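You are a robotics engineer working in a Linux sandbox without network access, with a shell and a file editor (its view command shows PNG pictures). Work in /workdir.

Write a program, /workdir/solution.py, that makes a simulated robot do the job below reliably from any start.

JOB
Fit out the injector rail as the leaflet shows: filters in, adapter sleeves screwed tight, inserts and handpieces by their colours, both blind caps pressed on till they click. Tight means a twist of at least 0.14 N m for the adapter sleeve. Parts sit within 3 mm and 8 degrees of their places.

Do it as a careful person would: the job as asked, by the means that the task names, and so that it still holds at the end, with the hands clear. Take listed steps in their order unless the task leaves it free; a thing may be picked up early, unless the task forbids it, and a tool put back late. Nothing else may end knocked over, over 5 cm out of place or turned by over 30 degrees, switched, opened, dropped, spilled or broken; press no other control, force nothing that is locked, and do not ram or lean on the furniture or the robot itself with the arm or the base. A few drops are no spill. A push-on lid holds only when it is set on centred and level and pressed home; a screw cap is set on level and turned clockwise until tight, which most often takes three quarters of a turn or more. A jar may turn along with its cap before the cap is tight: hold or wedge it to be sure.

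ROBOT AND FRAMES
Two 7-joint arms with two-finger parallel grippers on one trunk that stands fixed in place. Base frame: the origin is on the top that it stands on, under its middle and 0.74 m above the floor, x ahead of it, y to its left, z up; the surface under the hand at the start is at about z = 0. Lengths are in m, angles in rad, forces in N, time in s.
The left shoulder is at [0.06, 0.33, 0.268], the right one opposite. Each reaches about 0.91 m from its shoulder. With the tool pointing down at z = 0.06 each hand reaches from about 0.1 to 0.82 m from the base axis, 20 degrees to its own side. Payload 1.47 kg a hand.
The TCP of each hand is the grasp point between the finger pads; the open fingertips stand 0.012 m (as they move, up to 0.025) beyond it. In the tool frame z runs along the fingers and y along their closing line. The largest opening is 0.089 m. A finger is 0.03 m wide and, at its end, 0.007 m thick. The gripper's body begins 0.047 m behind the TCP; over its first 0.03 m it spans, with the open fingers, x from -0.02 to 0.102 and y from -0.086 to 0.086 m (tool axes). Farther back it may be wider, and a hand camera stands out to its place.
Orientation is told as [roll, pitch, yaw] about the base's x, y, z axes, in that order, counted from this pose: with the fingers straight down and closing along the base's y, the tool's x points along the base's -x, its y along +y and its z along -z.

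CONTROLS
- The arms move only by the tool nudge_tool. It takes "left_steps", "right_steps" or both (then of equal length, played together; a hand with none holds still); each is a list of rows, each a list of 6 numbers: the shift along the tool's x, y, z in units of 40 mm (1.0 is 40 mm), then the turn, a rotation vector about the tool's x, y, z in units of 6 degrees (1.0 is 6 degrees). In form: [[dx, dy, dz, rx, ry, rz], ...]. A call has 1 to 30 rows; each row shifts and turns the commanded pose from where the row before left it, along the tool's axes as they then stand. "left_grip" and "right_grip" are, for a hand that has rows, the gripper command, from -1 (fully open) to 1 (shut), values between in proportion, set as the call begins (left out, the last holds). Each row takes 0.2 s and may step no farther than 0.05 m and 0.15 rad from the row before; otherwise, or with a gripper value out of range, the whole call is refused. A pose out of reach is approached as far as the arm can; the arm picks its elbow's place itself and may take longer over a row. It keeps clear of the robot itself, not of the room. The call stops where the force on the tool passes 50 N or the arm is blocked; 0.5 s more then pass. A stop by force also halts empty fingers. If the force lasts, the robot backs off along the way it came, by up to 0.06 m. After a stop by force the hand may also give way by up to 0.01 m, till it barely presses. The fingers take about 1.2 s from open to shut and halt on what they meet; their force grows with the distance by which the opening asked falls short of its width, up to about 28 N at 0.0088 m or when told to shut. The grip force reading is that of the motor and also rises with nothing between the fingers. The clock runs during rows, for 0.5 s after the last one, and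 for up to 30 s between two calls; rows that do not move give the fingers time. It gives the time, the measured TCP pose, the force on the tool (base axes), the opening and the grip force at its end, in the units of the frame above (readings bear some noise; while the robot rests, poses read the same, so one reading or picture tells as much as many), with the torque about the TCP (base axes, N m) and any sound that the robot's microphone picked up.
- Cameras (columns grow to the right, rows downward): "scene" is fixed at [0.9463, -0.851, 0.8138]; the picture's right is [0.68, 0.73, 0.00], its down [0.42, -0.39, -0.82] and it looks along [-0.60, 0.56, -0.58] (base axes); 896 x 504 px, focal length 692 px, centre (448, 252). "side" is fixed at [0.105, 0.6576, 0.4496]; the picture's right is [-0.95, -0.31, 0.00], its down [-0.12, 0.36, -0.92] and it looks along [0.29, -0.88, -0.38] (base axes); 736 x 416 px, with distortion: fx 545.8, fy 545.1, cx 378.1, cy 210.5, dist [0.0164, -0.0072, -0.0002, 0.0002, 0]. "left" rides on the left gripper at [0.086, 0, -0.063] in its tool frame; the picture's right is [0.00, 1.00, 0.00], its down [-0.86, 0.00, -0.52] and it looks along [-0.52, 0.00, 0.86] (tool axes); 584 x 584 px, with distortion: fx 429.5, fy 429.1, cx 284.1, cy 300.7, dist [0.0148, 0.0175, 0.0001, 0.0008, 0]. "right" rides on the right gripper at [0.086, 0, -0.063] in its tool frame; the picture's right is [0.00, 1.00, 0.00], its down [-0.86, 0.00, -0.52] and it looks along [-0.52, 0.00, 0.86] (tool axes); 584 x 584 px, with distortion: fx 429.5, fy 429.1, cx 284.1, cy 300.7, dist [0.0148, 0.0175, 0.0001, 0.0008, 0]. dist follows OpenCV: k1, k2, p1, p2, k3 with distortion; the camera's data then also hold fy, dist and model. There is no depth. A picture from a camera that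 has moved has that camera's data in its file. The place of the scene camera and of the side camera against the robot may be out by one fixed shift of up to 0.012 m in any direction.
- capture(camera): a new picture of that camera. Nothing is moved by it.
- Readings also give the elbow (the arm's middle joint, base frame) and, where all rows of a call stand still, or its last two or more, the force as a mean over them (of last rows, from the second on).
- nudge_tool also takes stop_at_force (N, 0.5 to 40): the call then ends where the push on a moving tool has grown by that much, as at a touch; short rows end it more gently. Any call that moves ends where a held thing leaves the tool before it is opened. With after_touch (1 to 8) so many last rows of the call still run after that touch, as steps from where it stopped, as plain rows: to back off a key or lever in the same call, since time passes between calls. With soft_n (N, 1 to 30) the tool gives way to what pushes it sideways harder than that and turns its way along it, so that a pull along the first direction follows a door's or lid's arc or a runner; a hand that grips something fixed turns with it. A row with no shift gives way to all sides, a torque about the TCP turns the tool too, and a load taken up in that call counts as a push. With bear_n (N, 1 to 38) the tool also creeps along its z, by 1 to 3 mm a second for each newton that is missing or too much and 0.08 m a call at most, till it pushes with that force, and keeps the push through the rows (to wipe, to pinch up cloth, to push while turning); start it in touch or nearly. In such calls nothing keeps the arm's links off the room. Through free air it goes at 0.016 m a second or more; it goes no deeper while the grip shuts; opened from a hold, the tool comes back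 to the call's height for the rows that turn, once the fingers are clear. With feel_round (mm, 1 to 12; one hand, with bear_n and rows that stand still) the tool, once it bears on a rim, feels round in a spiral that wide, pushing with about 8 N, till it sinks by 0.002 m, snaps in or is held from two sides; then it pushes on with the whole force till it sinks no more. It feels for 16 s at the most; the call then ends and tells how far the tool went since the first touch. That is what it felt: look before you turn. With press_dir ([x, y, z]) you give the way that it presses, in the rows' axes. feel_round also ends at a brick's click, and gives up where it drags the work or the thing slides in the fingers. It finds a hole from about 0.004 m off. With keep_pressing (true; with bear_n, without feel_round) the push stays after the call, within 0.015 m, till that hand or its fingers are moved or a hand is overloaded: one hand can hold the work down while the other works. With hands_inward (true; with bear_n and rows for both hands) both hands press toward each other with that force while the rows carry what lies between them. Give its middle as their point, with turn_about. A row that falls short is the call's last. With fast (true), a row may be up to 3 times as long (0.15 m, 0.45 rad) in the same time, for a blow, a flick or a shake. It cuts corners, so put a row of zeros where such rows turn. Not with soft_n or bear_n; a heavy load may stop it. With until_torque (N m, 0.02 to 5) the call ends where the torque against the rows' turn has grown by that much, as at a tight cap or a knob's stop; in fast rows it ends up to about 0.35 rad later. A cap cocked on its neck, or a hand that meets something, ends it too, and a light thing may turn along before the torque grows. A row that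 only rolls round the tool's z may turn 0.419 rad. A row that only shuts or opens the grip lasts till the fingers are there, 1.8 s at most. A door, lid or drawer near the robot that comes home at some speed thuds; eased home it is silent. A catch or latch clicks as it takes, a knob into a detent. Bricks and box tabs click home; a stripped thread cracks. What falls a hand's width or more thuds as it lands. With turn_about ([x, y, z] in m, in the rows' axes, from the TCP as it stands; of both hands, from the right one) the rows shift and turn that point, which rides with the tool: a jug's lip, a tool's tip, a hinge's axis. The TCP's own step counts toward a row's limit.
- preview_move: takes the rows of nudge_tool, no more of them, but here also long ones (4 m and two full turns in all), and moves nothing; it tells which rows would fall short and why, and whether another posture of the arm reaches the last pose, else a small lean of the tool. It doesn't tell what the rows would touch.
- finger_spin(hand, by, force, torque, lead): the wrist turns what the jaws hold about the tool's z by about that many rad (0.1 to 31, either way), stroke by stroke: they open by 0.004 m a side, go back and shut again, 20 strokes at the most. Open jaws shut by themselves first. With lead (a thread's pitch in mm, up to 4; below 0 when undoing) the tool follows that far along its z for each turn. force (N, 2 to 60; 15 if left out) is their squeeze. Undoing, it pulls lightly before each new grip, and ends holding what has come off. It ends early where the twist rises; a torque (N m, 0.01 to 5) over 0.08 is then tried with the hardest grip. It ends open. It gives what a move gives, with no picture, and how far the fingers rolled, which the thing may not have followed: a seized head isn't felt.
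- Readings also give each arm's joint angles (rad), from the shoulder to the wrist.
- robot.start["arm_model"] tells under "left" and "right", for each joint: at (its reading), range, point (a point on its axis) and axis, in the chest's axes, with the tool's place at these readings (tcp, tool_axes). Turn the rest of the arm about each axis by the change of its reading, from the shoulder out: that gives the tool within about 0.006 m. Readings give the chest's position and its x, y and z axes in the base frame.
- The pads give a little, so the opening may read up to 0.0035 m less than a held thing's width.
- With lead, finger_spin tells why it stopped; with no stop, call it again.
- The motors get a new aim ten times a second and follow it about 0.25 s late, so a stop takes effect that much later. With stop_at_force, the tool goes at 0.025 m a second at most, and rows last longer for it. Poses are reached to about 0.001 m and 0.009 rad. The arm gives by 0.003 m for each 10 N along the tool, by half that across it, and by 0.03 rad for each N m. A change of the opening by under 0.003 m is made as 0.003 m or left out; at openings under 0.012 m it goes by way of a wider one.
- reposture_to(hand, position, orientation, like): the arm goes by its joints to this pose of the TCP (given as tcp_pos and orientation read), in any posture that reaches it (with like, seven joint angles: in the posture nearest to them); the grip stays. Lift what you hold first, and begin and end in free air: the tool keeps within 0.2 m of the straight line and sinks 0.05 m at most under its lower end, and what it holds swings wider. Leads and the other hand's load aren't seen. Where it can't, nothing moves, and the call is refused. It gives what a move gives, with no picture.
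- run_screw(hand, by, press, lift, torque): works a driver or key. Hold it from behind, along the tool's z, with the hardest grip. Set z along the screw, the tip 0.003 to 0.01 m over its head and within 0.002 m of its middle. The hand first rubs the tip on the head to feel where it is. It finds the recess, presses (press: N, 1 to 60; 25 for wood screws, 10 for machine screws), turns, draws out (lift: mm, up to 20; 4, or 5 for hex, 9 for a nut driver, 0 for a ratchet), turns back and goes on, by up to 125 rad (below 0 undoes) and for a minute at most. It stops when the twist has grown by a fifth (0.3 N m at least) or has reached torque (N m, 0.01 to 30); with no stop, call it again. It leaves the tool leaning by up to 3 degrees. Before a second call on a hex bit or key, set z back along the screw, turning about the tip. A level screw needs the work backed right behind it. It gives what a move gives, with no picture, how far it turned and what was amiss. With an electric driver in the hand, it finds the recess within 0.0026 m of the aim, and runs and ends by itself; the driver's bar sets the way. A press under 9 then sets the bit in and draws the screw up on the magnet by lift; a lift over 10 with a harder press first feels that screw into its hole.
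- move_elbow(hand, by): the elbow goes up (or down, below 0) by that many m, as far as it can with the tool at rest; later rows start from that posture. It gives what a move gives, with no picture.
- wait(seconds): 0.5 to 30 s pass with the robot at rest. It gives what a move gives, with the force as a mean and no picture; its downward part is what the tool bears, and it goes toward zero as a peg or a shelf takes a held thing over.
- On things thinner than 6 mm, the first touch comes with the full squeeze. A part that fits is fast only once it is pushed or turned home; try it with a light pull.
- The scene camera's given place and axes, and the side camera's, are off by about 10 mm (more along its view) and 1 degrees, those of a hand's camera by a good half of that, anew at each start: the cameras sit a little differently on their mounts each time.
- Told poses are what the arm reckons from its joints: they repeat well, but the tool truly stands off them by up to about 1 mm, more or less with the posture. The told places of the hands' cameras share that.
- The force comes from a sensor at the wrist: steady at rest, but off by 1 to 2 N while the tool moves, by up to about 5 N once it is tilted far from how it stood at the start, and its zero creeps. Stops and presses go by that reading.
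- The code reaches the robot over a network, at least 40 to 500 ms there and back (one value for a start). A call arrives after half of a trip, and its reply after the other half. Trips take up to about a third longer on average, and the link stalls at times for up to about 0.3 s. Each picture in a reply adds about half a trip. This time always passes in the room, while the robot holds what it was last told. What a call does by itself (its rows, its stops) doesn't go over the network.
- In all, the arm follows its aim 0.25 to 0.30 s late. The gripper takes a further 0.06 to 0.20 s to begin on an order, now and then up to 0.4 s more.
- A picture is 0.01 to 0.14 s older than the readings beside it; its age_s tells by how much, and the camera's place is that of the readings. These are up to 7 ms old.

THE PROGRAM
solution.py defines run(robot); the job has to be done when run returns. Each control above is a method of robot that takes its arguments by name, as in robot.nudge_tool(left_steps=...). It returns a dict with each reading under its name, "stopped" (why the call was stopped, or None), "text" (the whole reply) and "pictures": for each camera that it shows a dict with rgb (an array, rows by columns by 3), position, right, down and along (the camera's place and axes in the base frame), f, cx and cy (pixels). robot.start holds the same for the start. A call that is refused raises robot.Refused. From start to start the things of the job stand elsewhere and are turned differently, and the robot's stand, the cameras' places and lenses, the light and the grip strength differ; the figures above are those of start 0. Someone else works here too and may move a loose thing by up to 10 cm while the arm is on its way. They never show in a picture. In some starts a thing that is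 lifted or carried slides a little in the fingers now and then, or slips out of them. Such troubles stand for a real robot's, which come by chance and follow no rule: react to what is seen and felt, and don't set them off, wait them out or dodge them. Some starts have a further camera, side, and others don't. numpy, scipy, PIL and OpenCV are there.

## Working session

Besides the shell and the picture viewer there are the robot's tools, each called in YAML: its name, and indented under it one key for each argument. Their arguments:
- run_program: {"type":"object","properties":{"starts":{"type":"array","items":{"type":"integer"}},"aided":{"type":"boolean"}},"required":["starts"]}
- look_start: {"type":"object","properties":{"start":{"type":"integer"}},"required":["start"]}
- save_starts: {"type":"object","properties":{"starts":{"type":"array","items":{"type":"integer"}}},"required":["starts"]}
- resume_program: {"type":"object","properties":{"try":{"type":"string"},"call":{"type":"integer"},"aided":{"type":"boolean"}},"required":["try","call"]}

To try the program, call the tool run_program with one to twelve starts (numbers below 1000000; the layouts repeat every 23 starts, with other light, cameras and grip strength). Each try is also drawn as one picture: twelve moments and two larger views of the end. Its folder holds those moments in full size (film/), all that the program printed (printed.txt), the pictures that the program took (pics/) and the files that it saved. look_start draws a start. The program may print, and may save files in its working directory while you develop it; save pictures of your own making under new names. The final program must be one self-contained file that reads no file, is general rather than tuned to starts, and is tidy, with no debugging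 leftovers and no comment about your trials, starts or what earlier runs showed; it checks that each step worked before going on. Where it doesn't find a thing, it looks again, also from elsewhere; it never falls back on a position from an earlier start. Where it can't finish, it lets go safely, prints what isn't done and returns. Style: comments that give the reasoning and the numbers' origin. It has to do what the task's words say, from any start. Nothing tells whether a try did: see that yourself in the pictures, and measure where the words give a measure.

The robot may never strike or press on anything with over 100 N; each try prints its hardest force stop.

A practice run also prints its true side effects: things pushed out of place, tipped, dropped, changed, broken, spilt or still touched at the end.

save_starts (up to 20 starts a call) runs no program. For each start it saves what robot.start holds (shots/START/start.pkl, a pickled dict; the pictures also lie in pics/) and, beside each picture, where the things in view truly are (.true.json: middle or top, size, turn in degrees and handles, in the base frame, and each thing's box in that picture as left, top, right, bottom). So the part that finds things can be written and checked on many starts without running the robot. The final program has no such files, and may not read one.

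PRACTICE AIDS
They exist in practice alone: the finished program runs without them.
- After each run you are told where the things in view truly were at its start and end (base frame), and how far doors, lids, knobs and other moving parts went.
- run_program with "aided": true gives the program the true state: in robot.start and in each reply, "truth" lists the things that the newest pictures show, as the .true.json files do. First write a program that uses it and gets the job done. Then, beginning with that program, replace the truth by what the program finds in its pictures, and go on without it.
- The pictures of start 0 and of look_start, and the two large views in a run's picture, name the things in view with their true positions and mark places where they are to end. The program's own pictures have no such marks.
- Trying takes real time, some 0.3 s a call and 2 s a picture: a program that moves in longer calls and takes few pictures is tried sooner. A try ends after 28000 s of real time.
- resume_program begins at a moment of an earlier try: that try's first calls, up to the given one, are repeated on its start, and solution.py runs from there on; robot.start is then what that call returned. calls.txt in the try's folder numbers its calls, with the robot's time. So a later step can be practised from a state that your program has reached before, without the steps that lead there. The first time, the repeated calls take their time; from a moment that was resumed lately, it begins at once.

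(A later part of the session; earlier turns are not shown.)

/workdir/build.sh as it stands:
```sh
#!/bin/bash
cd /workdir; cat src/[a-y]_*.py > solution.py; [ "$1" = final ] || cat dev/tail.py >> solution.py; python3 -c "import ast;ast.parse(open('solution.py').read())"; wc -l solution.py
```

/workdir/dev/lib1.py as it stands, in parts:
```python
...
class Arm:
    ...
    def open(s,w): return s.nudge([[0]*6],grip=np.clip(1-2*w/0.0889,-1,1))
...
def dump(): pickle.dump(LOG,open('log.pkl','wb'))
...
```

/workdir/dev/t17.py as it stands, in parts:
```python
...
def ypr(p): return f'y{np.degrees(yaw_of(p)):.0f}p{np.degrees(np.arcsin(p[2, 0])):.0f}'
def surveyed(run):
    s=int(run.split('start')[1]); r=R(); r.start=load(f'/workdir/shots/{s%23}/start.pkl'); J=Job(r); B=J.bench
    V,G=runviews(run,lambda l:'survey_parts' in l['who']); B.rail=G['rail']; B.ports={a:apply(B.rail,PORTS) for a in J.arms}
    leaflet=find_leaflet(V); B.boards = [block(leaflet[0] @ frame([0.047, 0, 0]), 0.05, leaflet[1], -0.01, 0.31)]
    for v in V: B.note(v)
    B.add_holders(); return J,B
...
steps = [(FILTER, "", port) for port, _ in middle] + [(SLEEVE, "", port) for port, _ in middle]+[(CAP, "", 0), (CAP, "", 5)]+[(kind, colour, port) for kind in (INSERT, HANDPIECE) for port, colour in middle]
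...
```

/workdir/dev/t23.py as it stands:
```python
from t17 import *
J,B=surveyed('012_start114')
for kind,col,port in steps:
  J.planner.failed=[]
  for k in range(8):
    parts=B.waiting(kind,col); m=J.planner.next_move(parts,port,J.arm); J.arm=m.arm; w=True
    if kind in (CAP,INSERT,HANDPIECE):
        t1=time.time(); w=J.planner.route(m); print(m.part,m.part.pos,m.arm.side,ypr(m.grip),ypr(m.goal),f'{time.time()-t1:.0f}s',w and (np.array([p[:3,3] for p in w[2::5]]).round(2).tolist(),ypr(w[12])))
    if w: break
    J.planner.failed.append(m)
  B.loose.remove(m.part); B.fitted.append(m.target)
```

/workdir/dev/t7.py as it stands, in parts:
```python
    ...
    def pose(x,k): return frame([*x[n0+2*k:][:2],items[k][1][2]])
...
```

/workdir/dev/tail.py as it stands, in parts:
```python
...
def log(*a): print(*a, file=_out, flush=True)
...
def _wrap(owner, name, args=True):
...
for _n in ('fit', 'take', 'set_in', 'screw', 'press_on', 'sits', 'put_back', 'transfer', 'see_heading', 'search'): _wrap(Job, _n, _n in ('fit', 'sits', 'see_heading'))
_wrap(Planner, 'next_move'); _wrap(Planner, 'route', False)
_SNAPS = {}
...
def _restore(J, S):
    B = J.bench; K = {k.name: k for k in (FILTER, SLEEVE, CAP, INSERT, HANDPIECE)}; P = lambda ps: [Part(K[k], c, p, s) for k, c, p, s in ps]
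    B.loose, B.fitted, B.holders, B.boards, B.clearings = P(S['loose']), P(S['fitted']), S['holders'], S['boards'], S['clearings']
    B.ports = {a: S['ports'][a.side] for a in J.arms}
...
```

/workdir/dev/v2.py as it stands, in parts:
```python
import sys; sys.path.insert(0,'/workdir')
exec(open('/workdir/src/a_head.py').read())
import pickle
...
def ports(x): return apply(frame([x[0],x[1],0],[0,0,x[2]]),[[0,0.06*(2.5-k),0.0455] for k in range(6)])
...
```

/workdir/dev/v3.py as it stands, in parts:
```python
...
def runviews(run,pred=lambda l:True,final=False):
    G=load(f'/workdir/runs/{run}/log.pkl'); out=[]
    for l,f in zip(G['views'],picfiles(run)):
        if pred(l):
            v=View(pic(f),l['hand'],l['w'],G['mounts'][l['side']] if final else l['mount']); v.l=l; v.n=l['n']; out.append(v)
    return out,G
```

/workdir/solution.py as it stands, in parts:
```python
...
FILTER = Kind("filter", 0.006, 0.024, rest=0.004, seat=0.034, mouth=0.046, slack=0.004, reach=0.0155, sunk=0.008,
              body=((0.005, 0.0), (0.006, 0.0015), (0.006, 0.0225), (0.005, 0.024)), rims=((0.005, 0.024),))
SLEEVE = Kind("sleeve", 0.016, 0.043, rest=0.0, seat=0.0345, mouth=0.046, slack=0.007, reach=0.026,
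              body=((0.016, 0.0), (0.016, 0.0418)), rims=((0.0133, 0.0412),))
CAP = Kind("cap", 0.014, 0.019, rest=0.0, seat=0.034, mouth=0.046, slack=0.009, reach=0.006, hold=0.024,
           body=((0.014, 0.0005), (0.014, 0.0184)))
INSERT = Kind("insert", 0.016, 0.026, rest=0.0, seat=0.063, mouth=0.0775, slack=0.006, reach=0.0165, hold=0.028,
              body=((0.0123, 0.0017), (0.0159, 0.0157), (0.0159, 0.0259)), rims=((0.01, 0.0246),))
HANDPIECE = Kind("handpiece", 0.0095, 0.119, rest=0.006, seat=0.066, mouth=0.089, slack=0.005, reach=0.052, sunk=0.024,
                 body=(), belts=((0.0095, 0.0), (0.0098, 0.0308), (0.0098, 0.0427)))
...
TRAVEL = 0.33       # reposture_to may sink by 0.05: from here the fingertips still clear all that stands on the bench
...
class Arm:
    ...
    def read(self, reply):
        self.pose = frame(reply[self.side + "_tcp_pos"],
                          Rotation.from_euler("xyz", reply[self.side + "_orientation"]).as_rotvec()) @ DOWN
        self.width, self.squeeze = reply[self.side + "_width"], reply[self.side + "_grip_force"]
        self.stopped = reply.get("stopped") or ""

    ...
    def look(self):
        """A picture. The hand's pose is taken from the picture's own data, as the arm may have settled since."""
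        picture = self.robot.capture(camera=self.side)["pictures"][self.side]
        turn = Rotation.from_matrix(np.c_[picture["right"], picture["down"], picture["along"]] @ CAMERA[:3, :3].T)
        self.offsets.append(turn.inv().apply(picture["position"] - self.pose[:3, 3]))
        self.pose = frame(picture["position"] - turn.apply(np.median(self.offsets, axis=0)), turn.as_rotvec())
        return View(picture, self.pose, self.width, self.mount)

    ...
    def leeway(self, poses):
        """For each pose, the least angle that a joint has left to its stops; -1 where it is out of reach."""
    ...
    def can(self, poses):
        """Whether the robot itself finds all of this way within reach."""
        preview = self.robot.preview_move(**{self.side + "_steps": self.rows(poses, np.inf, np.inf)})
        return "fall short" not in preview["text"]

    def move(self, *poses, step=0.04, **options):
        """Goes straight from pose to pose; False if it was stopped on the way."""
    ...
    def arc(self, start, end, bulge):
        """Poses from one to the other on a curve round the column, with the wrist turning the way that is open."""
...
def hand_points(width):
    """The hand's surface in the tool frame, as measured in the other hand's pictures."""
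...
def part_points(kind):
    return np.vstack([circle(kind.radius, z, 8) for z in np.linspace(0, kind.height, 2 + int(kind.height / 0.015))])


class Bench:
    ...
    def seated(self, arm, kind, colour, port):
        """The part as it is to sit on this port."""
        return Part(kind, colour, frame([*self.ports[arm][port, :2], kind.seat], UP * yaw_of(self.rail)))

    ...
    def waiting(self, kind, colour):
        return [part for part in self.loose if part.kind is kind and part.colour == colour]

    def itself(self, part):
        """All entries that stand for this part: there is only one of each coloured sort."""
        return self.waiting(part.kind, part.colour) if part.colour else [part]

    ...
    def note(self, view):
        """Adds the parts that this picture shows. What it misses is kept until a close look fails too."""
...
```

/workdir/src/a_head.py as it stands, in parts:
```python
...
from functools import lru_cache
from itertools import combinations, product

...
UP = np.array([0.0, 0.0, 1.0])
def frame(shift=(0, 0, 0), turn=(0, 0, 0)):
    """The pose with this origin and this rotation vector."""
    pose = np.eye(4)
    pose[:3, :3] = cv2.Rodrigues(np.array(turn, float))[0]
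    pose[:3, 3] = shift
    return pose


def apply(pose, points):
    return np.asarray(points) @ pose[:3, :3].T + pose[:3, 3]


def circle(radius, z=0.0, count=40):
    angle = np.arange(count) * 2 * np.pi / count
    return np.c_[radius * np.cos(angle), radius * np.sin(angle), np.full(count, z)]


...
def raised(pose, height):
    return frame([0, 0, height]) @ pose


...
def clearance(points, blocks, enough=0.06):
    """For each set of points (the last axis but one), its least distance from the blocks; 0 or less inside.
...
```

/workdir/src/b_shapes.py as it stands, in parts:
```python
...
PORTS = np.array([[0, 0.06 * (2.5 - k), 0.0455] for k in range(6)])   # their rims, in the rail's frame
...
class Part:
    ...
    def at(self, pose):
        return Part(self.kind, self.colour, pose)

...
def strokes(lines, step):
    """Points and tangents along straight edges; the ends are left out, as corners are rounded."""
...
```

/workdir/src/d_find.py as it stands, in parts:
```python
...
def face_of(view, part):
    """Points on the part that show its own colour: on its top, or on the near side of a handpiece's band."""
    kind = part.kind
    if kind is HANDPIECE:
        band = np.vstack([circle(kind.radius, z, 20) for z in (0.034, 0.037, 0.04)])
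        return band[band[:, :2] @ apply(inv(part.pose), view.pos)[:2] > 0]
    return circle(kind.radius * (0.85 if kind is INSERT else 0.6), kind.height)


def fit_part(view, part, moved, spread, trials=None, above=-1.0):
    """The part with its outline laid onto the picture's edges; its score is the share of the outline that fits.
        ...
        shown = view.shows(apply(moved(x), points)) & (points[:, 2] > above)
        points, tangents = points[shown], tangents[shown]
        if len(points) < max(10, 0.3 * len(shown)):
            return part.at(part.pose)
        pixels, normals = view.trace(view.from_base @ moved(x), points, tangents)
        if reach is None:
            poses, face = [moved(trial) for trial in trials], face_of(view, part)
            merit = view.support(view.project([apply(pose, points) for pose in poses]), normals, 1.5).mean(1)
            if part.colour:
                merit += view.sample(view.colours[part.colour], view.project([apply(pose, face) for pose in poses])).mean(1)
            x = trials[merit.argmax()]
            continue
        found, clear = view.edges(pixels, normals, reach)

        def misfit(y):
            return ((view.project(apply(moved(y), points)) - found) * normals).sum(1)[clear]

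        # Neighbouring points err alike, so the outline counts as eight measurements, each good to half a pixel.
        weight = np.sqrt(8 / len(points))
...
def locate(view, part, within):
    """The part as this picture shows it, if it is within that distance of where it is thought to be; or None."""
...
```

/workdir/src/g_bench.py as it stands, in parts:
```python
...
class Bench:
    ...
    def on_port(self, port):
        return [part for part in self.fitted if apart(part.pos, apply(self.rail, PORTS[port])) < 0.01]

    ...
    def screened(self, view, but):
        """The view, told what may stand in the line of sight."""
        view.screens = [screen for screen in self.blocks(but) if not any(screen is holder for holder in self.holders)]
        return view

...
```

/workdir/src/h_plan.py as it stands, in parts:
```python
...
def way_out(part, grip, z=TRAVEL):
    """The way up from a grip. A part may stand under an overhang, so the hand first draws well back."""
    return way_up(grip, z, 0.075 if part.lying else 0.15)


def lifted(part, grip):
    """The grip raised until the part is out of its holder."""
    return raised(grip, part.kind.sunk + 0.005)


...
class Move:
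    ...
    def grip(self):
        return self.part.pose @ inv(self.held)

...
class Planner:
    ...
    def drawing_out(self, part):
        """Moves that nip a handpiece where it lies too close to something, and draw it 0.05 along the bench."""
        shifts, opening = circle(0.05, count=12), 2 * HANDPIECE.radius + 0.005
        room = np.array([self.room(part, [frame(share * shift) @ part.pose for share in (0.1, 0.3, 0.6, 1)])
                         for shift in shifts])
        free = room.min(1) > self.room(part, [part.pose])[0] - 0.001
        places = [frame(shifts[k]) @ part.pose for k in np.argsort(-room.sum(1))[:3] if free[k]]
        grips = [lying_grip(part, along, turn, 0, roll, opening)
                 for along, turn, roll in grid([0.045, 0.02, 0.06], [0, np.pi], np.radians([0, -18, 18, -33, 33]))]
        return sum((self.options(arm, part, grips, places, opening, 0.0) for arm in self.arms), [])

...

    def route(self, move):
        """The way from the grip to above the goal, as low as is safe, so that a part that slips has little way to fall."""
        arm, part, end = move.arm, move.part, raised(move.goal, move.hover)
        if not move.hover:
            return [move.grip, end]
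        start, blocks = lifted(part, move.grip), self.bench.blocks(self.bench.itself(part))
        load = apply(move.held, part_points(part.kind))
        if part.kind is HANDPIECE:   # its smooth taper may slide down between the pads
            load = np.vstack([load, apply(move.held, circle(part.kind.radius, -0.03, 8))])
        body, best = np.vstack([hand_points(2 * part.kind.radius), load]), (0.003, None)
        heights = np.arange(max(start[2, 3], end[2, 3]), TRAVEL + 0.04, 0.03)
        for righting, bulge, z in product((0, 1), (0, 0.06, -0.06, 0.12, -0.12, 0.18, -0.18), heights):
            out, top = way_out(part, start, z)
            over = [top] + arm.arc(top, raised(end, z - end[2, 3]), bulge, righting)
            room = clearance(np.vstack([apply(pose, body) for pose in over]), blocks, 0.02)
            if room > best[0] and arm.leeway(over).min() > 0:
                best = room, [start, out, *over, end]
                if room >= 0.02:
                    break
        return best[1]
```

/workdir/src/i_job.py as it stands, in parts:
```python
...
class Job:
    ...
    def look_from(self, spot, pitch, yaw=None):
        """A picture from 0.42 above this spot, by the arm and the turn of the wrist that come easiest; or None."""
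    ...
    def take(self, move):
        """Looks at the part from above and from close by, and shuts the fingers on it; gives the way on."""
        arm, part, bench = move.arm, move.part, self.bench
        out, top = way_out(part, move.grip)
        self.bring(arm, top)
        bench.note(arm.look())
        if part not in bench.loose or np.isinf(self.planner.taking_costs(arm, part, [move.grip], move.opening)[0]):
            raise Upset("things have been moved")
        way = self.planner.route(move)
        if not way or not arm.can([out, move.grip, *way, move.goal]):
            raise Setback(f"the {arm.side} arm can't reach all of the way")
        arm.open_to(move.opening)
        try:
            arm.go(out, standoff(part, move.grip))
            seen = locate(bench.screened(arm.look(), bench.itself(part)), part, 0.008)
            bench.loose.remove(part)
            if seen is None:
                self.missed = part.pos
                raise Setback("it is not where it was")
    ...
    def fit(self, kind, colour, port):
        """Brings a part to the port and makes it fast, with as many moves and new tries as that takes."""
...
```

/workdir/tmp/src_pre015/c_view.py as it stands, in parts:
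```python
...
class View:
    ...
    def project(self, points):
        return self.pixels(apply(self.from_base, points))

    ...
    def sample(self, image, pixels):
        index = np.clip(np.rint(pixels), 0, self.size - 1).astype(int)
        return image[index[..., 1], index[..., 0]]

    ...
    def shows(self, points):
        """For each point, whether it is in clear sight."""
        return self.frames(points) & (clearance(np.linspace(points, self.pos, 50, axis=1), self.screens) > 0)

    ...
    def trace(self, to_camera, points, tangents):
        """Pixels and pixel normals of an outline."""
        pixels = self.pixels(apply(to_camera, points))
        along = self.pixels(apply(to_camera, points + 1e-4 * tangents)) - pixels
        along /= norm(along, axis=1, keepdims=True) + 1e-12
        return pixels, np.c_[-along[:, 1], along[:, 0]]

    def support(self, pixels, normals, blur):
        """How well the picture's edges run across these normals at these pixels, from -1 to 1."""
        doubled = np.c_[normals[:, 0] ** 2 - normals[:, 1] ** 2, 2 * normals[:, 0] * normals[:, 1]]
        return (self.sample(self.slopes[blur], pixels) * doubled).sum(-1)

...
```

```bash
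cd /workdir && python3 - <<'E'
def sub(f,a,b):
    s=open(f).read(); assert s.count(a)==1,(f,a,s.count(a)); open(f,'w').write(s.replace(a,b))
def between(f,a,b,new):
    s=open(f).read(); i=s.index(a); j=s.index(b,i) if b else len(s); open(f,'w').write(s[:i]+new+s[j:])
between('src/h_plan.py','    def route(',None,'''    def routes(self, move):
        """Ways from the grip to above the goal, the plainest first.

        Each runs as low as leaves 0.02 of room, so that a part that slips has little way to fall.
        """
        arm, part, end = move.arm, move.part, raised(move.goal, move.hover)
        if not move.hover:
            yield [move.grip, end]
            return
        start, blocks = lifted(part, move.grip), self.bench.blocks(self.bench.itself(part))
        load = apply(move.held, part_points(part.kind))
        if part.kind is HANDPIECE:   # its smooth taper may slide down between the pads
            load = np.vstack([load, apply(move.held, circle(part.kind.radius, -0.03, 8))])
        body = np.vstack([hand_points(2 * part.kind.radius), load])
        for needed, righting, bulge in product((0.02, 0.006), (0, 1), (0, 0.06, -0.06, 0.12, -0.12, 0.18, -0.18)):
            for z in np.arange(max(start[2, 3], end[2, 3]), TRAVEL + 0.04, 0.03):
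                out, top = way_out(part, start, z)
                over = [top] + arm.arc(top, raised(end, z - end[2, 3]), bulge, righting)
                if (clearance(np.vstack([apply(pose, body) for pose in over]), blocks, needed) >= needed
                        and arm.leeway(over).min() > 0):
                    yield [start, out, *over, end]
                    break
''')
sub('src/i_job.py','''        way = self.planner.route(move)
        if not way or not arm.can([out, move.grip, *way, move.goal]):
''','''        way = next((way for way in islice(self.planner.routes(move), 6) if arm.can([out, move.grip, *way, move.goal])), None)
        if way is None:
''')
sub('src/a_head.py','combinations, product','combinations, islice, product')
sub('dev/tail.py',"; _wrap(Planner, 'route', False)","")
E
sed -i 's/J.planner.route(m)/next(J.planner.routes(m),None)/' dev/t17.py dev/t23.py
cat > dev/resume.py <<'E'
"""resume.py RUN NFITTED body.py : dev solution that restores a job's state from a run's log and runs body(job)."""
import sys,pickle,base64,subprocess,zlib,os
sys.path.insert(0,'/workdir/dev')
run,n,body=sys.argv[1],int(sys.argv[2]),open(sys.argv[3]).read()
G=pickle.load(open(f'/workdir/runs/{run}/log.pkl','rb')); s=int(run.split('start')[1])
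st=pickle.load(open(f'/workdir/shots/{s%23}/start.pkl','rb'))
snap=G.get('snaps',{}).get(n); cache=f'/workdir/tmp/snap_{run}_{n}.pkl'
if snap is None and os.path.exists(cache): snap=pickle.load(open(cache,'rb'))
if snap is None:
    from t17 import *
    J,B=surveyed(run)
    for k,c,p in steps[:n]:
        part=B.waiting(k,c)[0]; B.loose.remove(part); B.fitted.append(B.seated(J.arms[0],k,c,p))
        if not k.sunk: B.clearings.append(part.pos)
    P = lambda ps: [(p.kind.name, p.colour, p.pose.copy(), p.score) for p in ps]
    snap=dict(loose=P(B.loose), fitted=P(B.fitted), holders=B.holders, boards=B.boards, clearings=list(B.clearings), ports={a.side: p.copy() for a, p in B.ports.items()})
    pickle.dump(snap,open(cache,'wb'))
print('call',snap.get('call'))
state=dict(rail=G['rail'],mounts=G['mounts'],start={k:st[k] for k in ('arm_model','chest position')},snap=snap)
subprocess.run('/workdir/build.sh',stdout=subprocess.DEVNULL,cwd='/workdir')
open('/workdir/solution.py','a').write(f'''
import base64 as _b64, zlib as _zl
_S = _pickle.loads(_zl.decompress(_b64.b64decode({base64.b64encode(zlib.compress(pickle.dumps(state)))!r})))
{body}
def _run(robot):
    robot.start = {{**_S['start'], **robot.start}}
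    if 'left_tcp_pos' not in robot.start: robot.start.update(robot.wait(seconds=0.5))
    J = Job(robot); B = J.bench; B.rail = _S['rail']; J.colours = ['red', 'blue', 'green', 'yellow']
    for a in J.arms: a.mount = _S['mounts'][a.side]
    J.arm = min(J.arms, key=lambda a: abs(a.pose[1, 3] + 0.0))
    middle = list(enumerate(J.colours, start=1))
    J.steps = [(FILTER, "", p) for p, _ in middle] + [(SLEEVE, "", p) for p, _ in middle] + [(CAP, "", 0), (CAP, "", 5)] + [(k, c, p) for k in (INSERT, HANDPIECE) for p, c in middle]
    _restore(J, _S['snap']); J.done = dict(zip(J.steps, B.fitted))
    body(J)
''')
E
cat > tmp/b3.py <<'E'
def _heading(self, part):
    view = self.look_from(part.pos, 0.4)
    arm = self.arm
    arm.move(raised(arm.aim, -0.13)); arm.look()
    raise KeyError
def body(J):
    B = J.bench; B.loose = []; J.missed = np.array([0.36, -0.2, 0])
    J.look_from(J.missed, 0.4, 0.0); B.note(J.arm.look())
    Job.see_heading = _heading
    for step in J.steps[14:][::-1]:
        try: J.fit(*step)
        except KeyError: pass
E
python3 dev/resume.py 012_start103 14 tmp/b3.py; tail -3 runs/014_start103/calls.txt | cut -c1-150
```

```text
422 1103.9 s capture
423 1106.5 s reposture_to
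424 1106.7 s captureTraceback (most recent call last):
  File "/workdir/dev/resume.py", line 11, in <module>
    J,B=surveyed(run)
        ~~~~~~~~^^^^^
  File "/workdir/dev/t17.py", line 6, in surveyed
    s=int(run.split('start')[1]); r=R(); r.start=load(f'/workdir/shots/{s%23}/start.pkl'); J=Job(r); B=J.bench
          ^^^^^^^^^
AttributeError: 'function' object has no attribute 'split'
```

```bash
cd /workdir && sed -i 's/^run,n,body=/RUN,n,body=/; s/{run}/{RUN}/g; s/int(run\.split/int(RUN.split/; s/surveyed(run)/surveyed(RUN)/' dev/resume.py && python3 dev/resume.py 012_start103 14 tmp/b3.py && cat > dev/t24.py <<'E'
from t17 import *
from t21 import fmt
J,B=surveyed('012_start103')
for k,c,p in steps[:14]:
    part=B.waiting(k,c)[0]; B.loose.remove(part); B.fitted.append(B.seated(J.arms[0],k,c,p))
    if not k.sunk: B.clearings.append(part.pos)
print(np.array(B.clearings)[:,:2].round(2).tolist())
for v in runviews('014_start103',lambda l:49<=l['n']<=60)[0]:
    B.loose=[]; t=time.time(); B.note(v); print(v.n,f'{time.time()-t:.1f}s',' '.join(map(fmt,B.loose)), [locate(B.screened(v,B.on_port(p)),B.seated(J.arms[0],k,c,p),0.004) for k,c,p in steps[14:]])
    if v.n==51: keep=B.loose
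B.loose=keep
for p in keep:
    for f in (J.planner.standing_up,J.planner.laying_out,J.planner.drawing_out):
        t=time.time(); o=f(p); m=min(o,key=lambda o:o[0]) if o else None
        print(p,f.__name__,len(o),f'{time.time()-t:.1f}s',m and (round(m[0],1),m[1].arm.side,ypr(m[1].grip),round(np.degrees(np.arcsin(m[1].grip[2,1]))),ypr(m[1].goal),m[1].target.mark,next(J.planner.routes(m[1]),None) is not None))
E
cd dev && python3 t24.py
```

```text
call None
[[0.17, 0.06], [0.35, 0.0], [0.31, 0.08], [0.24, 0.16], [0.4, -0.08], [0.38, -0.13], [0.18, -0.32], [0.21, -0.39], [0.32, -0.43], [0.22, -0.47]]
49 1.5s yH~-179(304,-359)0.53 gH~90(303,-108)0.81 [None, None, None, Part(kind=Kind(name='handpiece', radius=0.0095, height=0.119, rest=0.006, seat=0.066, mouth=0.089, slack=0.005, reach=0.052, body=(), rims=(), belts=((0.0095, 0.0), (0.0098, 0.0308), (0.0098, 0.0427)), sunk=0.024, hold=0.0), colour='yellow', pose=array([[ 1.    , -0.0002,  0.    ,  0.2649],
       [ 0.0002,  1.    ,  0.    , -0.2344],
       [ 0.    ,  0.    ,  1.    ,  0.066 ],
       [ 0.    ,  0.    ,  0.    ,  1.    ]]), score=0.6190476190476191)]
51 1.9s yH~-176(304,-359)0.57 bH~1(394,-128)0.62 gH~89(304,-106)0.68 rH~-15(394,-161)0.74 [Part(kind=Kind(name='handpiece', radius=0.0095, height=0.119, rest=0.006, seat=0.066, mouth=0.089, slack=0.005, reach=0.052, body=(), rims=(), belts=((0.0095, 0.0), (0.0098, 0.0308), (0.0098, 0.0427)), sunk=0.024, hold=0.0), colour='red', pose=array([[ 1.    , -0.0002,  0.    ,  0.2641],
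       [ 0.0002,  1.    ,  0.    , -0.0543],
       [ 0.    ,  0.    ,  1.    ,  0.066 ],
       [ 0.    ,  0.    ,  0.    ,  1.    ]]), score=0.5714285714285714), Part(kind=Kind(name='handpiece', radius=0.0095, height=0.119, rest=0.006, seat=0.066, mouth=0.089, slack=0.005, reach=0.052, body=(), rims=(), belts=((0.0095, 0.0), (0.0098, 0.0308), (0.0098, 0.0427)), sunk=0.024, hold=0.0), colour='blue', pose=array([[ 1.    , -0.0002,  0.    ,  0.264 ],
       [ 0.0002,  1.    ,  0.    , -0.1128],
       [ 0.    ,  0.    ,  1.    ,  0.066 ],
       [ 0.    ,  0.    ,  0.    ,  1.    ]]), score=0.6590909090909091), Part(kind=Kind(name='handpiece', radius=0.0095, height=0.119, rest=0.006, seat=0.066, mouth=0.089, slack=0.005, reach=0.052, body=(), rims=(), belts=((0.0095, 0.0), (0.0098, 0.0308), (0.0098, 0.0427)), sunk=0.024, hold=0.0), colour='green', pose=array([[ 1.    , -0.0002,  0.    ,  0.2642],
       [ 0.0002,  1.    ,  0.    , -0.1722],
       [ 0.    ,  0.    ,  1.    ,  0.066 ],
       [ 0.    ,  0.    ,  0.    ,  1.    ]]), score=0.6818181818181818), Part(kind=Kind(name='handpiece', radius=0.0095, height=0.119, rest=0.006, seat=0.066, mouth=0.089, slack=0.005, reach=0.052, body=(), rims=(), belts=((0.0095, 0.0), (0.0098, 0.0308), (0.0098, 0.0427)), sunk=0.024, hold=0.0), colour='yellow', pose=array([[ 1.    , -0.0002,  0.    ,  0.2647],
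       [ 0.0002,  1.    ,  0.    , -0.2292],
       [ 0.    ,  0.    ,  1.    ,  0.066 ],
       [ 0.    ,  0.    ,  0.    ,  1.    ]]), score=1.0)]
53 1.6s gH~89(303,-105)0.62 bH~-6(394,-127)0.62 rH~-16(394,-161)0.68 [Part(kind=Kind(name='handpiece', radius=0.0095, height=0.119, rest=0.006, seat=0.066, mouth=0.089, slack=0.005, reach=0.052, body=(), rims=(), belts=((0.0095, 0.0), (0.0098, 0.0308), (0.0098, 0.0427)), sunk=0.024, hold=0.0), colour='red', pose=array([[ 1.    , -0.0002,  0.    ,  0.2638],
       [ 0.0002,  1.    ,  0.    , -0.0492],
       [ 0.    ,  0.    ,  1.    ,  0.066 ],
       [ 0.    ,  0.    ,  0.    ,  1.    ]]), score=1.0), Part(kind=Kind(name='handpiece', radius=0.0095, height=0.119, rest=0.006, seat=0.066, mouth=0.089, slack=0.005, reach=0.052, body=(), rims=(), belts=((0.0095, 0.0), (0.0098, 0.0308), (0.0098, 0.0427)), sunk=0.024, hold=0.0), colour='blue', pose=array([[ 1.    , -0.0002,  0.    ,  0.2633],
       [ 0.0002,  1.    ,  0.    , -0.1064],
       [ 0.    ,  0.    ,  1.    ,  0.066 ],
       [ 0.    ,  0.    ,  0.    ,  1.    ]]), score=0.6428571428571429), Part(kind=Kind(name='handpiece', radius=0.0095, height=0.119, rest=0.006, seat=0.066, mouth=0.089, slack=0.005, reach=0.052, body=(), rims=(), belts=((0.0095, 0.0), (0.0098, 0.0308), (0.0098, 0.0427)), sunk=0.024, hold=0.0), colour='green', pose=array([[ 1.    , -0.0002,  0.    ,  0.2642],
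       [ 0.0002,  1.    ,  0.    , -0.1659],
       [ 0.    ,  0.    ,  1.    ,  0.066 ],
       [ 0.    ,  0.    ,  0.    ,  1.    ]]), score=0.6363636363636364), Part(kind=Kind(name='handpiece', radius=0.0095, height=0.119, rest=0.006, seat=0.066, mouth=0.089, slack=0.005, reach=0.052, body=(), rims=(), belts=((0.0095, 0.0), (0.0098, 0.0308), (0.0098, 0.0427)), sunk=0.024, hold=0.0), colour='yellow', pose=array([[ 1.    , -0.0002,  0.    ,  0.2644],
       [ 0.0002,  1.    ,  0.    , -0.2239],
       [ 0.    ,  0.    ,  1.    ,  0.066 ],
       [ 0.    ,  0.    ,  0.    ,  1.    ]]), score=0.6190476190476191)]
55 1.2s bH~-8(395,-131)0.58 yH~-178(303,-359)0.61 rH~-16(395,-162)0.69 [None, None, None, None]
57 2.2s yH~-175(303,-359)0.57 bH~-3(395,-123)0.77 rH~-16(395,-159)0.88 [None, Part(kind=Kind(name='handpiece', radius=0.0095, height=0.119, rest=0.006, seat=0.066, mouth=0.089, slack=0.005, reach=0.052, body=(), rims=(), belts=((0.0095, 0.0), (0.0098, 0.0308), (0.0098, 0.0427)), sunk=0.024, hold=0.0), colour='blue', pose=array([[ 1.    , -0.0002,  0.    ,  0.2678],
       [ 0.0002,  1.    ,  0.    , -0.1128],
       [ 0.    ,  0.    ,  1.    ,  0.066 ],
       [ 0.    ,  0.    ,  0.    ,  1.    ]]), score=0.6136363636363636), None, Part(kind=Kind(name='handpiece', radius=0.0095, height=0.119, rest=0.006, seat=0.066, mouth=0.089, slack=0.005, reach=0.052, body=(), rims=(), belts=((0.0095, 0.0), (0.0098, 0.0308), (0.0098, 0.0427)), sunk=0.024, hold=0.0), colour='yellow', pose=array([[ 1.    , -0.0002,  0.    ,  0.2685],
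       [ 0.0002,  1.    ,  0.    , -0.2289],
       [ 0.    ,  0.    ,  1.    ,  0.066 ],
       [ 0.    ,  0.    ,  0.    ,  1.    ]]), score=0.6818181818181818)]
59 1.5s gH~89(303,-105)0.53 rH~-16(394,-161)0.61 bH~-2(394,-127)0.64 [Part(kind=Kind(name='handpiece', radius=0.0095, height=0.119, rest=0.006, seat=0.066, mouth=0.089, slack=0.005, reach=0.052, body=(), rims=(), belts=((0.0095, 0.0), (0.0098, 0.0308), (0.0098, 0.0427)), sunk=0.024, hold=0.0), colour='red', pose=array([[ 1.    , -0.0002,  0.    ,  0.2675],
       [ 0.0002,  1.    ,  0.    , -0.0493],
       [ 0.    ,  0.    ,  1.    ,  0.066 ],
       [ 0.    ,  0.    ,  0.    ,  1.    ]]), score=0.7045454545454546), Part(kind=Kind(name='handpiece', radius=0.0095, height=0.119, rest=0.006, seat=0.066, mouth=0.089, slack=0.005, reach=0.052, body=(), rims=(), belts=((0.0095, 0.0), (0.0098, 0.0308), (0.0098, 0.0427)), sunk=0.024, hold=0.0), colour='blue', pose=array([[ 1.    , -0.0002,  0.    ,  0.2674],
       [ 0.0002,  1.    ,  0.    , -0.1079],
       [ 0.    ,  0.    ,  1.    ,  0.066 ],
       [ 0.    ,  0.    ,  0.    ,  1.    ]]), score=0.6590909090909091), Part(kind=Kind(name='handpiece', radius=0.0095, height=0.119, rest=0.006, seat=0.066, mouth=0.089, slack=0.005, reach=0.052, body=(), rims=(), belts=((0.0095, 0.0), (0.0098, 0.0308), (0.0098, 0.0427)), sunk=0.024, hold=0.0), colour='green', pose=array([[ 1.    , -0.0002,  0.    ,  0.2681],
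       [ 0.0002,  1.    ,  0.    , -0.166 ],
       [ 0.    ,  0.    ,  1.    ,  0.066 ],
       [ 0.    ,  0.    ,  0.    ,  1.    ]]), score=0.5909090909090909), None]
yellow handpiece standing_up 0 0.0s None
yellow handpiece laying_out 17 0.3s (np.float64(0.1), 'right', 'y-176p-20', 0, 'y120p-20', array([0.3506, 0.0013, 0.0095]), True)
yellow handpiece drawing_out 50 0.2s (np.float64(0.0), 'right', 'y-176p-0', -33, 'y-176p-0', array([ 0.2785, -0.4028,  0.0095]), True)
blue handpiece standing_up 0 0.0s None
blue handpiece laying_out 0 0.2s None
blue handpiece drawing_out 13 0.2s (np.float64(1.5), 'left', 'y-179p0', 33, 'y-179p0', array([ 0.3691, -0.0845,  0.0095]), True)
green handpiece standing_up 0 0.0s None
green handpiece laying_out 0 0.2s None
green handpiece drawing_out 12 0.2s (np.float64(3.8), 'right', 'y89p-0', 33, 'y89p-0', array([ 0.3036, -0.1556,  0.0095]), True)
red handpiece standing_up 0 0.0s None
red handpiece laying_out 0 0.2s None
red handpiece drawing_out 8 0.2s (np.float64(0.8), 'right', 'y165p0', -33, 'y165p0', array([ 0.3692, -0.204 ,  0.0095]), True)
```

```bash
cd /workdir/dev && cat > t25.py <<'E'
from t21 import *
import re
def streak(v,p,lo=0.044,hi=0.075):
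    eye=apply(inv(p.pose),v.pos); side=np.cross(UP,eye); side/=norm(side)
    pts,t=strokes([[side*y+UP*lo,side*y+UP*hi] for y in (-0.007,-0.004,0,0.004,0.007)],0.003)
    ok=v.shows(apply(p.pose,pts))
    return v.support(*v.trace(v.from_base@p.pose,pts,t),1.5)[ok].mean() if ok.any() else np.nan, np.degrees(np.arctan2(norm(eye[:2]),eye[2]-0.04))
middle=list(enumerate(['red','blue','green','yellow'],1))
def seat(rail,c,p): return Part(HANDPIECE,c,rail@frame([0,PORTS[p,1],0.066]))
T=[];F=[];H=[]
for run in ('012_start101','012_start103','012_start105','012_start107'):
    V,G=runviews(run,lambda l:l['who'][-1] in('check','pick') and l['n']>270 or 'survey_parts' in l['who'],True)
    chk=[v for v in V if v.l['who'][-1]=='check']
    for v,(p,c) in zip(chk[-4:],middle):
        s=locate(v,seat(G['rail'],c,p),0.004); T.append(s and (*streak(v,s),s.score))
    for v,(p,c) in zip(chk[-8:-4],middle):
        s=locate(v,seat(G['rail'],c,p),0.004); F.append(s and (*streak(v,s),s.score))
    for v in V:
        for c,y in dict(blue=-0.493,yellow=-0.441,red=-0.389,green=-0.337).items():
            s=locate(v,Part(HANDPIECE,c,frame([0.385,y,0.006])),0.004)
            if s: H.append((*streak(v,s),s.score))
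V,G=runviews('014_start103',lambda l:49<=l['n']<=60)
for v in V:
    for p,c in middle:
        s=locate(v,seat(G['rail'],c,p),0.004); F.append(s and (*streak(v,s),s.score))
for n,L in (('seated',T),('empty',F),('holder',H)): print(n,len(L),' '.join(f'{a:.2f}@{b:.0f}' for a,b,c in sorted(x for x in L if x)[:45]))
E
python3 t25.py
```

```text
seated 16 0.07@31 0.09@37 0.10@35 0.10@29 0.11@35 0.11@26 0.12@27 0.13@27 0.13@31 0.14@31 0.14@27 0.16@29 0.17@27 0.17@27 0.17@29 0.17@27
empty 40 -0.42@19 -0.41@19 -0.40@19 -0.38@19 -0.37@21 -0.30@26 -0.24@28 -0.24@26 -0.23@28 -0.18@28 -0.01@10 0.03@3 0.05@2 0.06@9
holder 148 -0.25@56 -0.16@68 -0.10@58 -0.07@71 -0.07@69 -0.04@33 -0.03@66 -0.00@16 0.01@69 0.04@52 0.04@28 0.04@48 0.05@53 0.05@40 0.05@52 0.06@54 0.06@51 0.07@49 0.07@37 0.07@51 0.08@38 0.08@39 0.08@22 0.09@38 0.09@48 0.09@48 0.09@35 0.09@32 0.10@37 0.10@15 0.10@52 0.11@34 0.11@27 0.11@34 0.11@42 0.11@32 0.11@42 0.12@34 0.12@25 0.12@29 0.12@32 0.12@23 0.13@34 0.13@38 0.13@23
```

```bash
cd /workdir/dev && python3 - <<'E'
s=open('t25.py').read()
i=s.index('def streak'); j=s.index('middle=')
s=s[:i]+'''def streak(v,p):
    eye=apply(inv(p.pose),v.pos); face=apply(p.pose,face_of(v,p)+UP*0.014)
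    return -v.at(v.colours[p.colour],face).mean(), np.degrees(np.arctan2(norm(eye[:2]),eye[2]-0.04))
'''+s[j:]
s=s.replace("sorted(x for x in L if x)[:45]","sorted(x for x in L if x)[:16]")
open('t25.py','w').write(s)
E
python3 t25.py
```

```text
seated 16 -0.03@27 -0.00@26 -0.00@27 -0.00@27 -0.00@27 -0.00@27 -0.00@27 -0.00@29 -0.00@29 -0.00@29 -0.00@31 -0.00@31 -0.00@31 -0.00@35 -0.00@35 -0.00@37
empty 40 -1.00@2 -1.00@3 -1.00@19 -1.00@26 -1.00@28 -1.00@28 -1.00@28 -0.97@10 -0.97@19 -0.93@21 -0.90@19 -0.86@26 -0.70@9 -0.50@19
holder 148 -0.00@15 -0.00@15 -0.00@16 -0.00@16 -0.00@18 -0.00@21 -0.00@22 -0.00@22 -0.00@22 -0.00@22 -0.00@23 -0.00@23 -0.00@23 -0.00@23 -0.00@23 -0.00@24
```

```bash
cd /workdir && python3 - <<'E'
def sub(f,a,b):
    s=open(f).read(); assert s.count(a)==1,(f,a,s.count(a)); open(f,'w').write(s.replace(a,b))
sub('src/d_find.py','''    if part.colour:
        return view.at(view.colours[part.colour], face).mean() > (0.5 if kind is HANDPIECE else 0.8)
''','''    if kind is HANDPIECE:
        # Bare steel follows the band; an empty insert would be coloured there too.
        beyond = view.sample(view.colours[part.colour], view.project(face + 0.014 * part.pose[:3, 2]))
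        return view.at(view.colours[part.colour], face).mean() > 0.5 and beyond.mean() < 0.25
    if kind is INSERT:
        return view.at(view.colours[part.colour], face).mean() > 0.8
''')
sub('src/h_plan.py','''        shifts, opening = circle(0.05, count=12), 2 * HANDPIECE.radius + 0.005
        room = np.array([self.room(part, [frame(share * shift) @ part.pose for share in (0.1, 0.3, 0.6, 1)])
                         for shift in shifts])
        free = room.min(1) > self.room(part, [part.pose])[0] - 0.001
        places = [frame(shifts[k]) @ part.pose for k in np.argsort(-room.sum(1))[:3] if free[k]]
''','''        shifts, opening = np.vstack([circle(0.03, count=12), circle(0.05, count=12)]), 2 * HANDPIECE.radius + 0.005
        room = np.array([self.room(part, [frame(share * shift) @ part.pose for share in (0, 0.1, 0.3, 0.6, 1)])
                         for shift in shifts])
        freed = (room.min(1) > room[:, 0] - 0.001) & (room[:, -1] > room[:, 0] + 0.005)
        places = [frame(shifts[k]) @ part.pose for k in np.argsort(-room[:, -1]) if freed[k]][:2]
''')
sub('src/h_plan.py','and draw it 0.05 along the bench','and draw it away along the bench')
E
python3 dev/resume.py 012_start103 14 tmp/b3.py
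```

```text
call None
```

resume_program:
  try: "014_start103"
  call: 424

```text
start 103: the program ran to its end; ended at 1456 s after 168 calls; force stops 0; side effects: none; picture: runs/015_start103/film.png
truly, at the start (base frame, m): ceramic filter middle [0.395, 0.2, 0.016], turned -89.0 degrees; red insert middle [0.177, -0.319, 0.013], turned -104.0 degrees; red-banded handpiece middle [0.382, -0.389, 0.063], turned -180.0 degrees; ceramic filter middle [0.395, 0.157, 0.016], turned -90.0 degrees; blue insert middle [0.21, -0.387, 0.013], turned -74.0 degrees; blue-banded handpiece middle [0.382, -0.493, 0.066], turned -180.0 degrees; ceramic filter middle [0.395, 0.113, 0.016], turned -90.0 degrees; green insert middle [0.323, -0.432, 0.013], turned -104.0 degrees; green-banded handpiece middle [0.385, -0.337, 0.066], turned -180.0 degrees; ceramic filter middle [0.395, 0.069, 0.016], turned -90.0 degrees; yellow insert middle [0.221, -0.471, 0.013], turned -121.0 degrees; yellow-banded handpiece middle [0.382, -0.441, 0.06], turned -180.0 degrees; adapter sleeve middle [0.169, 0.062, 0.022], turned -90.0 degrees; adapter sleeve middle [0.242, 0.157, 0.022], turned -62.0 degrees; adapter sleeve middle [0.351, 0.0, 0.022], turned -59.0 degrees; adapter sleeve middle [0.313, 0.074, 0.022], turned -103.0 degrees
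truly, at the end (base frame, m): red insert middle [0.264, -0.05, 0.076], turned -105.0 degrees; red-banded handpiece middle [0.402, -0.072, 0.057], turned 108.0 degrees; blue insert middle [0.264, -0.11, 0.076], turned -67.0 degrees; blue-banded handpiece middle [0.167, 0.061, 0.06], turned -110.0 degrees; green insert middle [0.265, -0.17, 0.076], turned 158.0 degrees; green-banded handpiece middle [0.296, -0.108, 0.009], turned -10.0 degrees; yellow insert middle [0.265, -0.23, 0.076], turned -120.0 degrees; yellow-banded handpiece middle [0.24, 0.159, 0.054], turned 125.0 degrees; adapter sleeve middle [0.265, -0.17, 0.056], turned -82.0 degrees; adapter sleeve middle [0.265, -0.23, 0.056], turned -61.0 degrees; adapter sleeve middle [0.265, -0.11, 0.056], turned -55.0 degrees; adapter sleeve middle [0.265, -0.05, 0.056], turned -102.0 degrees; blind cap middle [0.265, 0.01, 0.044], turned -80.0 degrees; blind cap middle [0.265, -0.29, 0.044], turned -66.0 degrees; injector rail leaflet middle [0.574, -0.152, 0.133], turned -95.0 degrees
green handpiece: things have been moved
green handpiece: the fingers did not close on it
green handpiece: things have been moved
red handpiece: it is not where it was
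```

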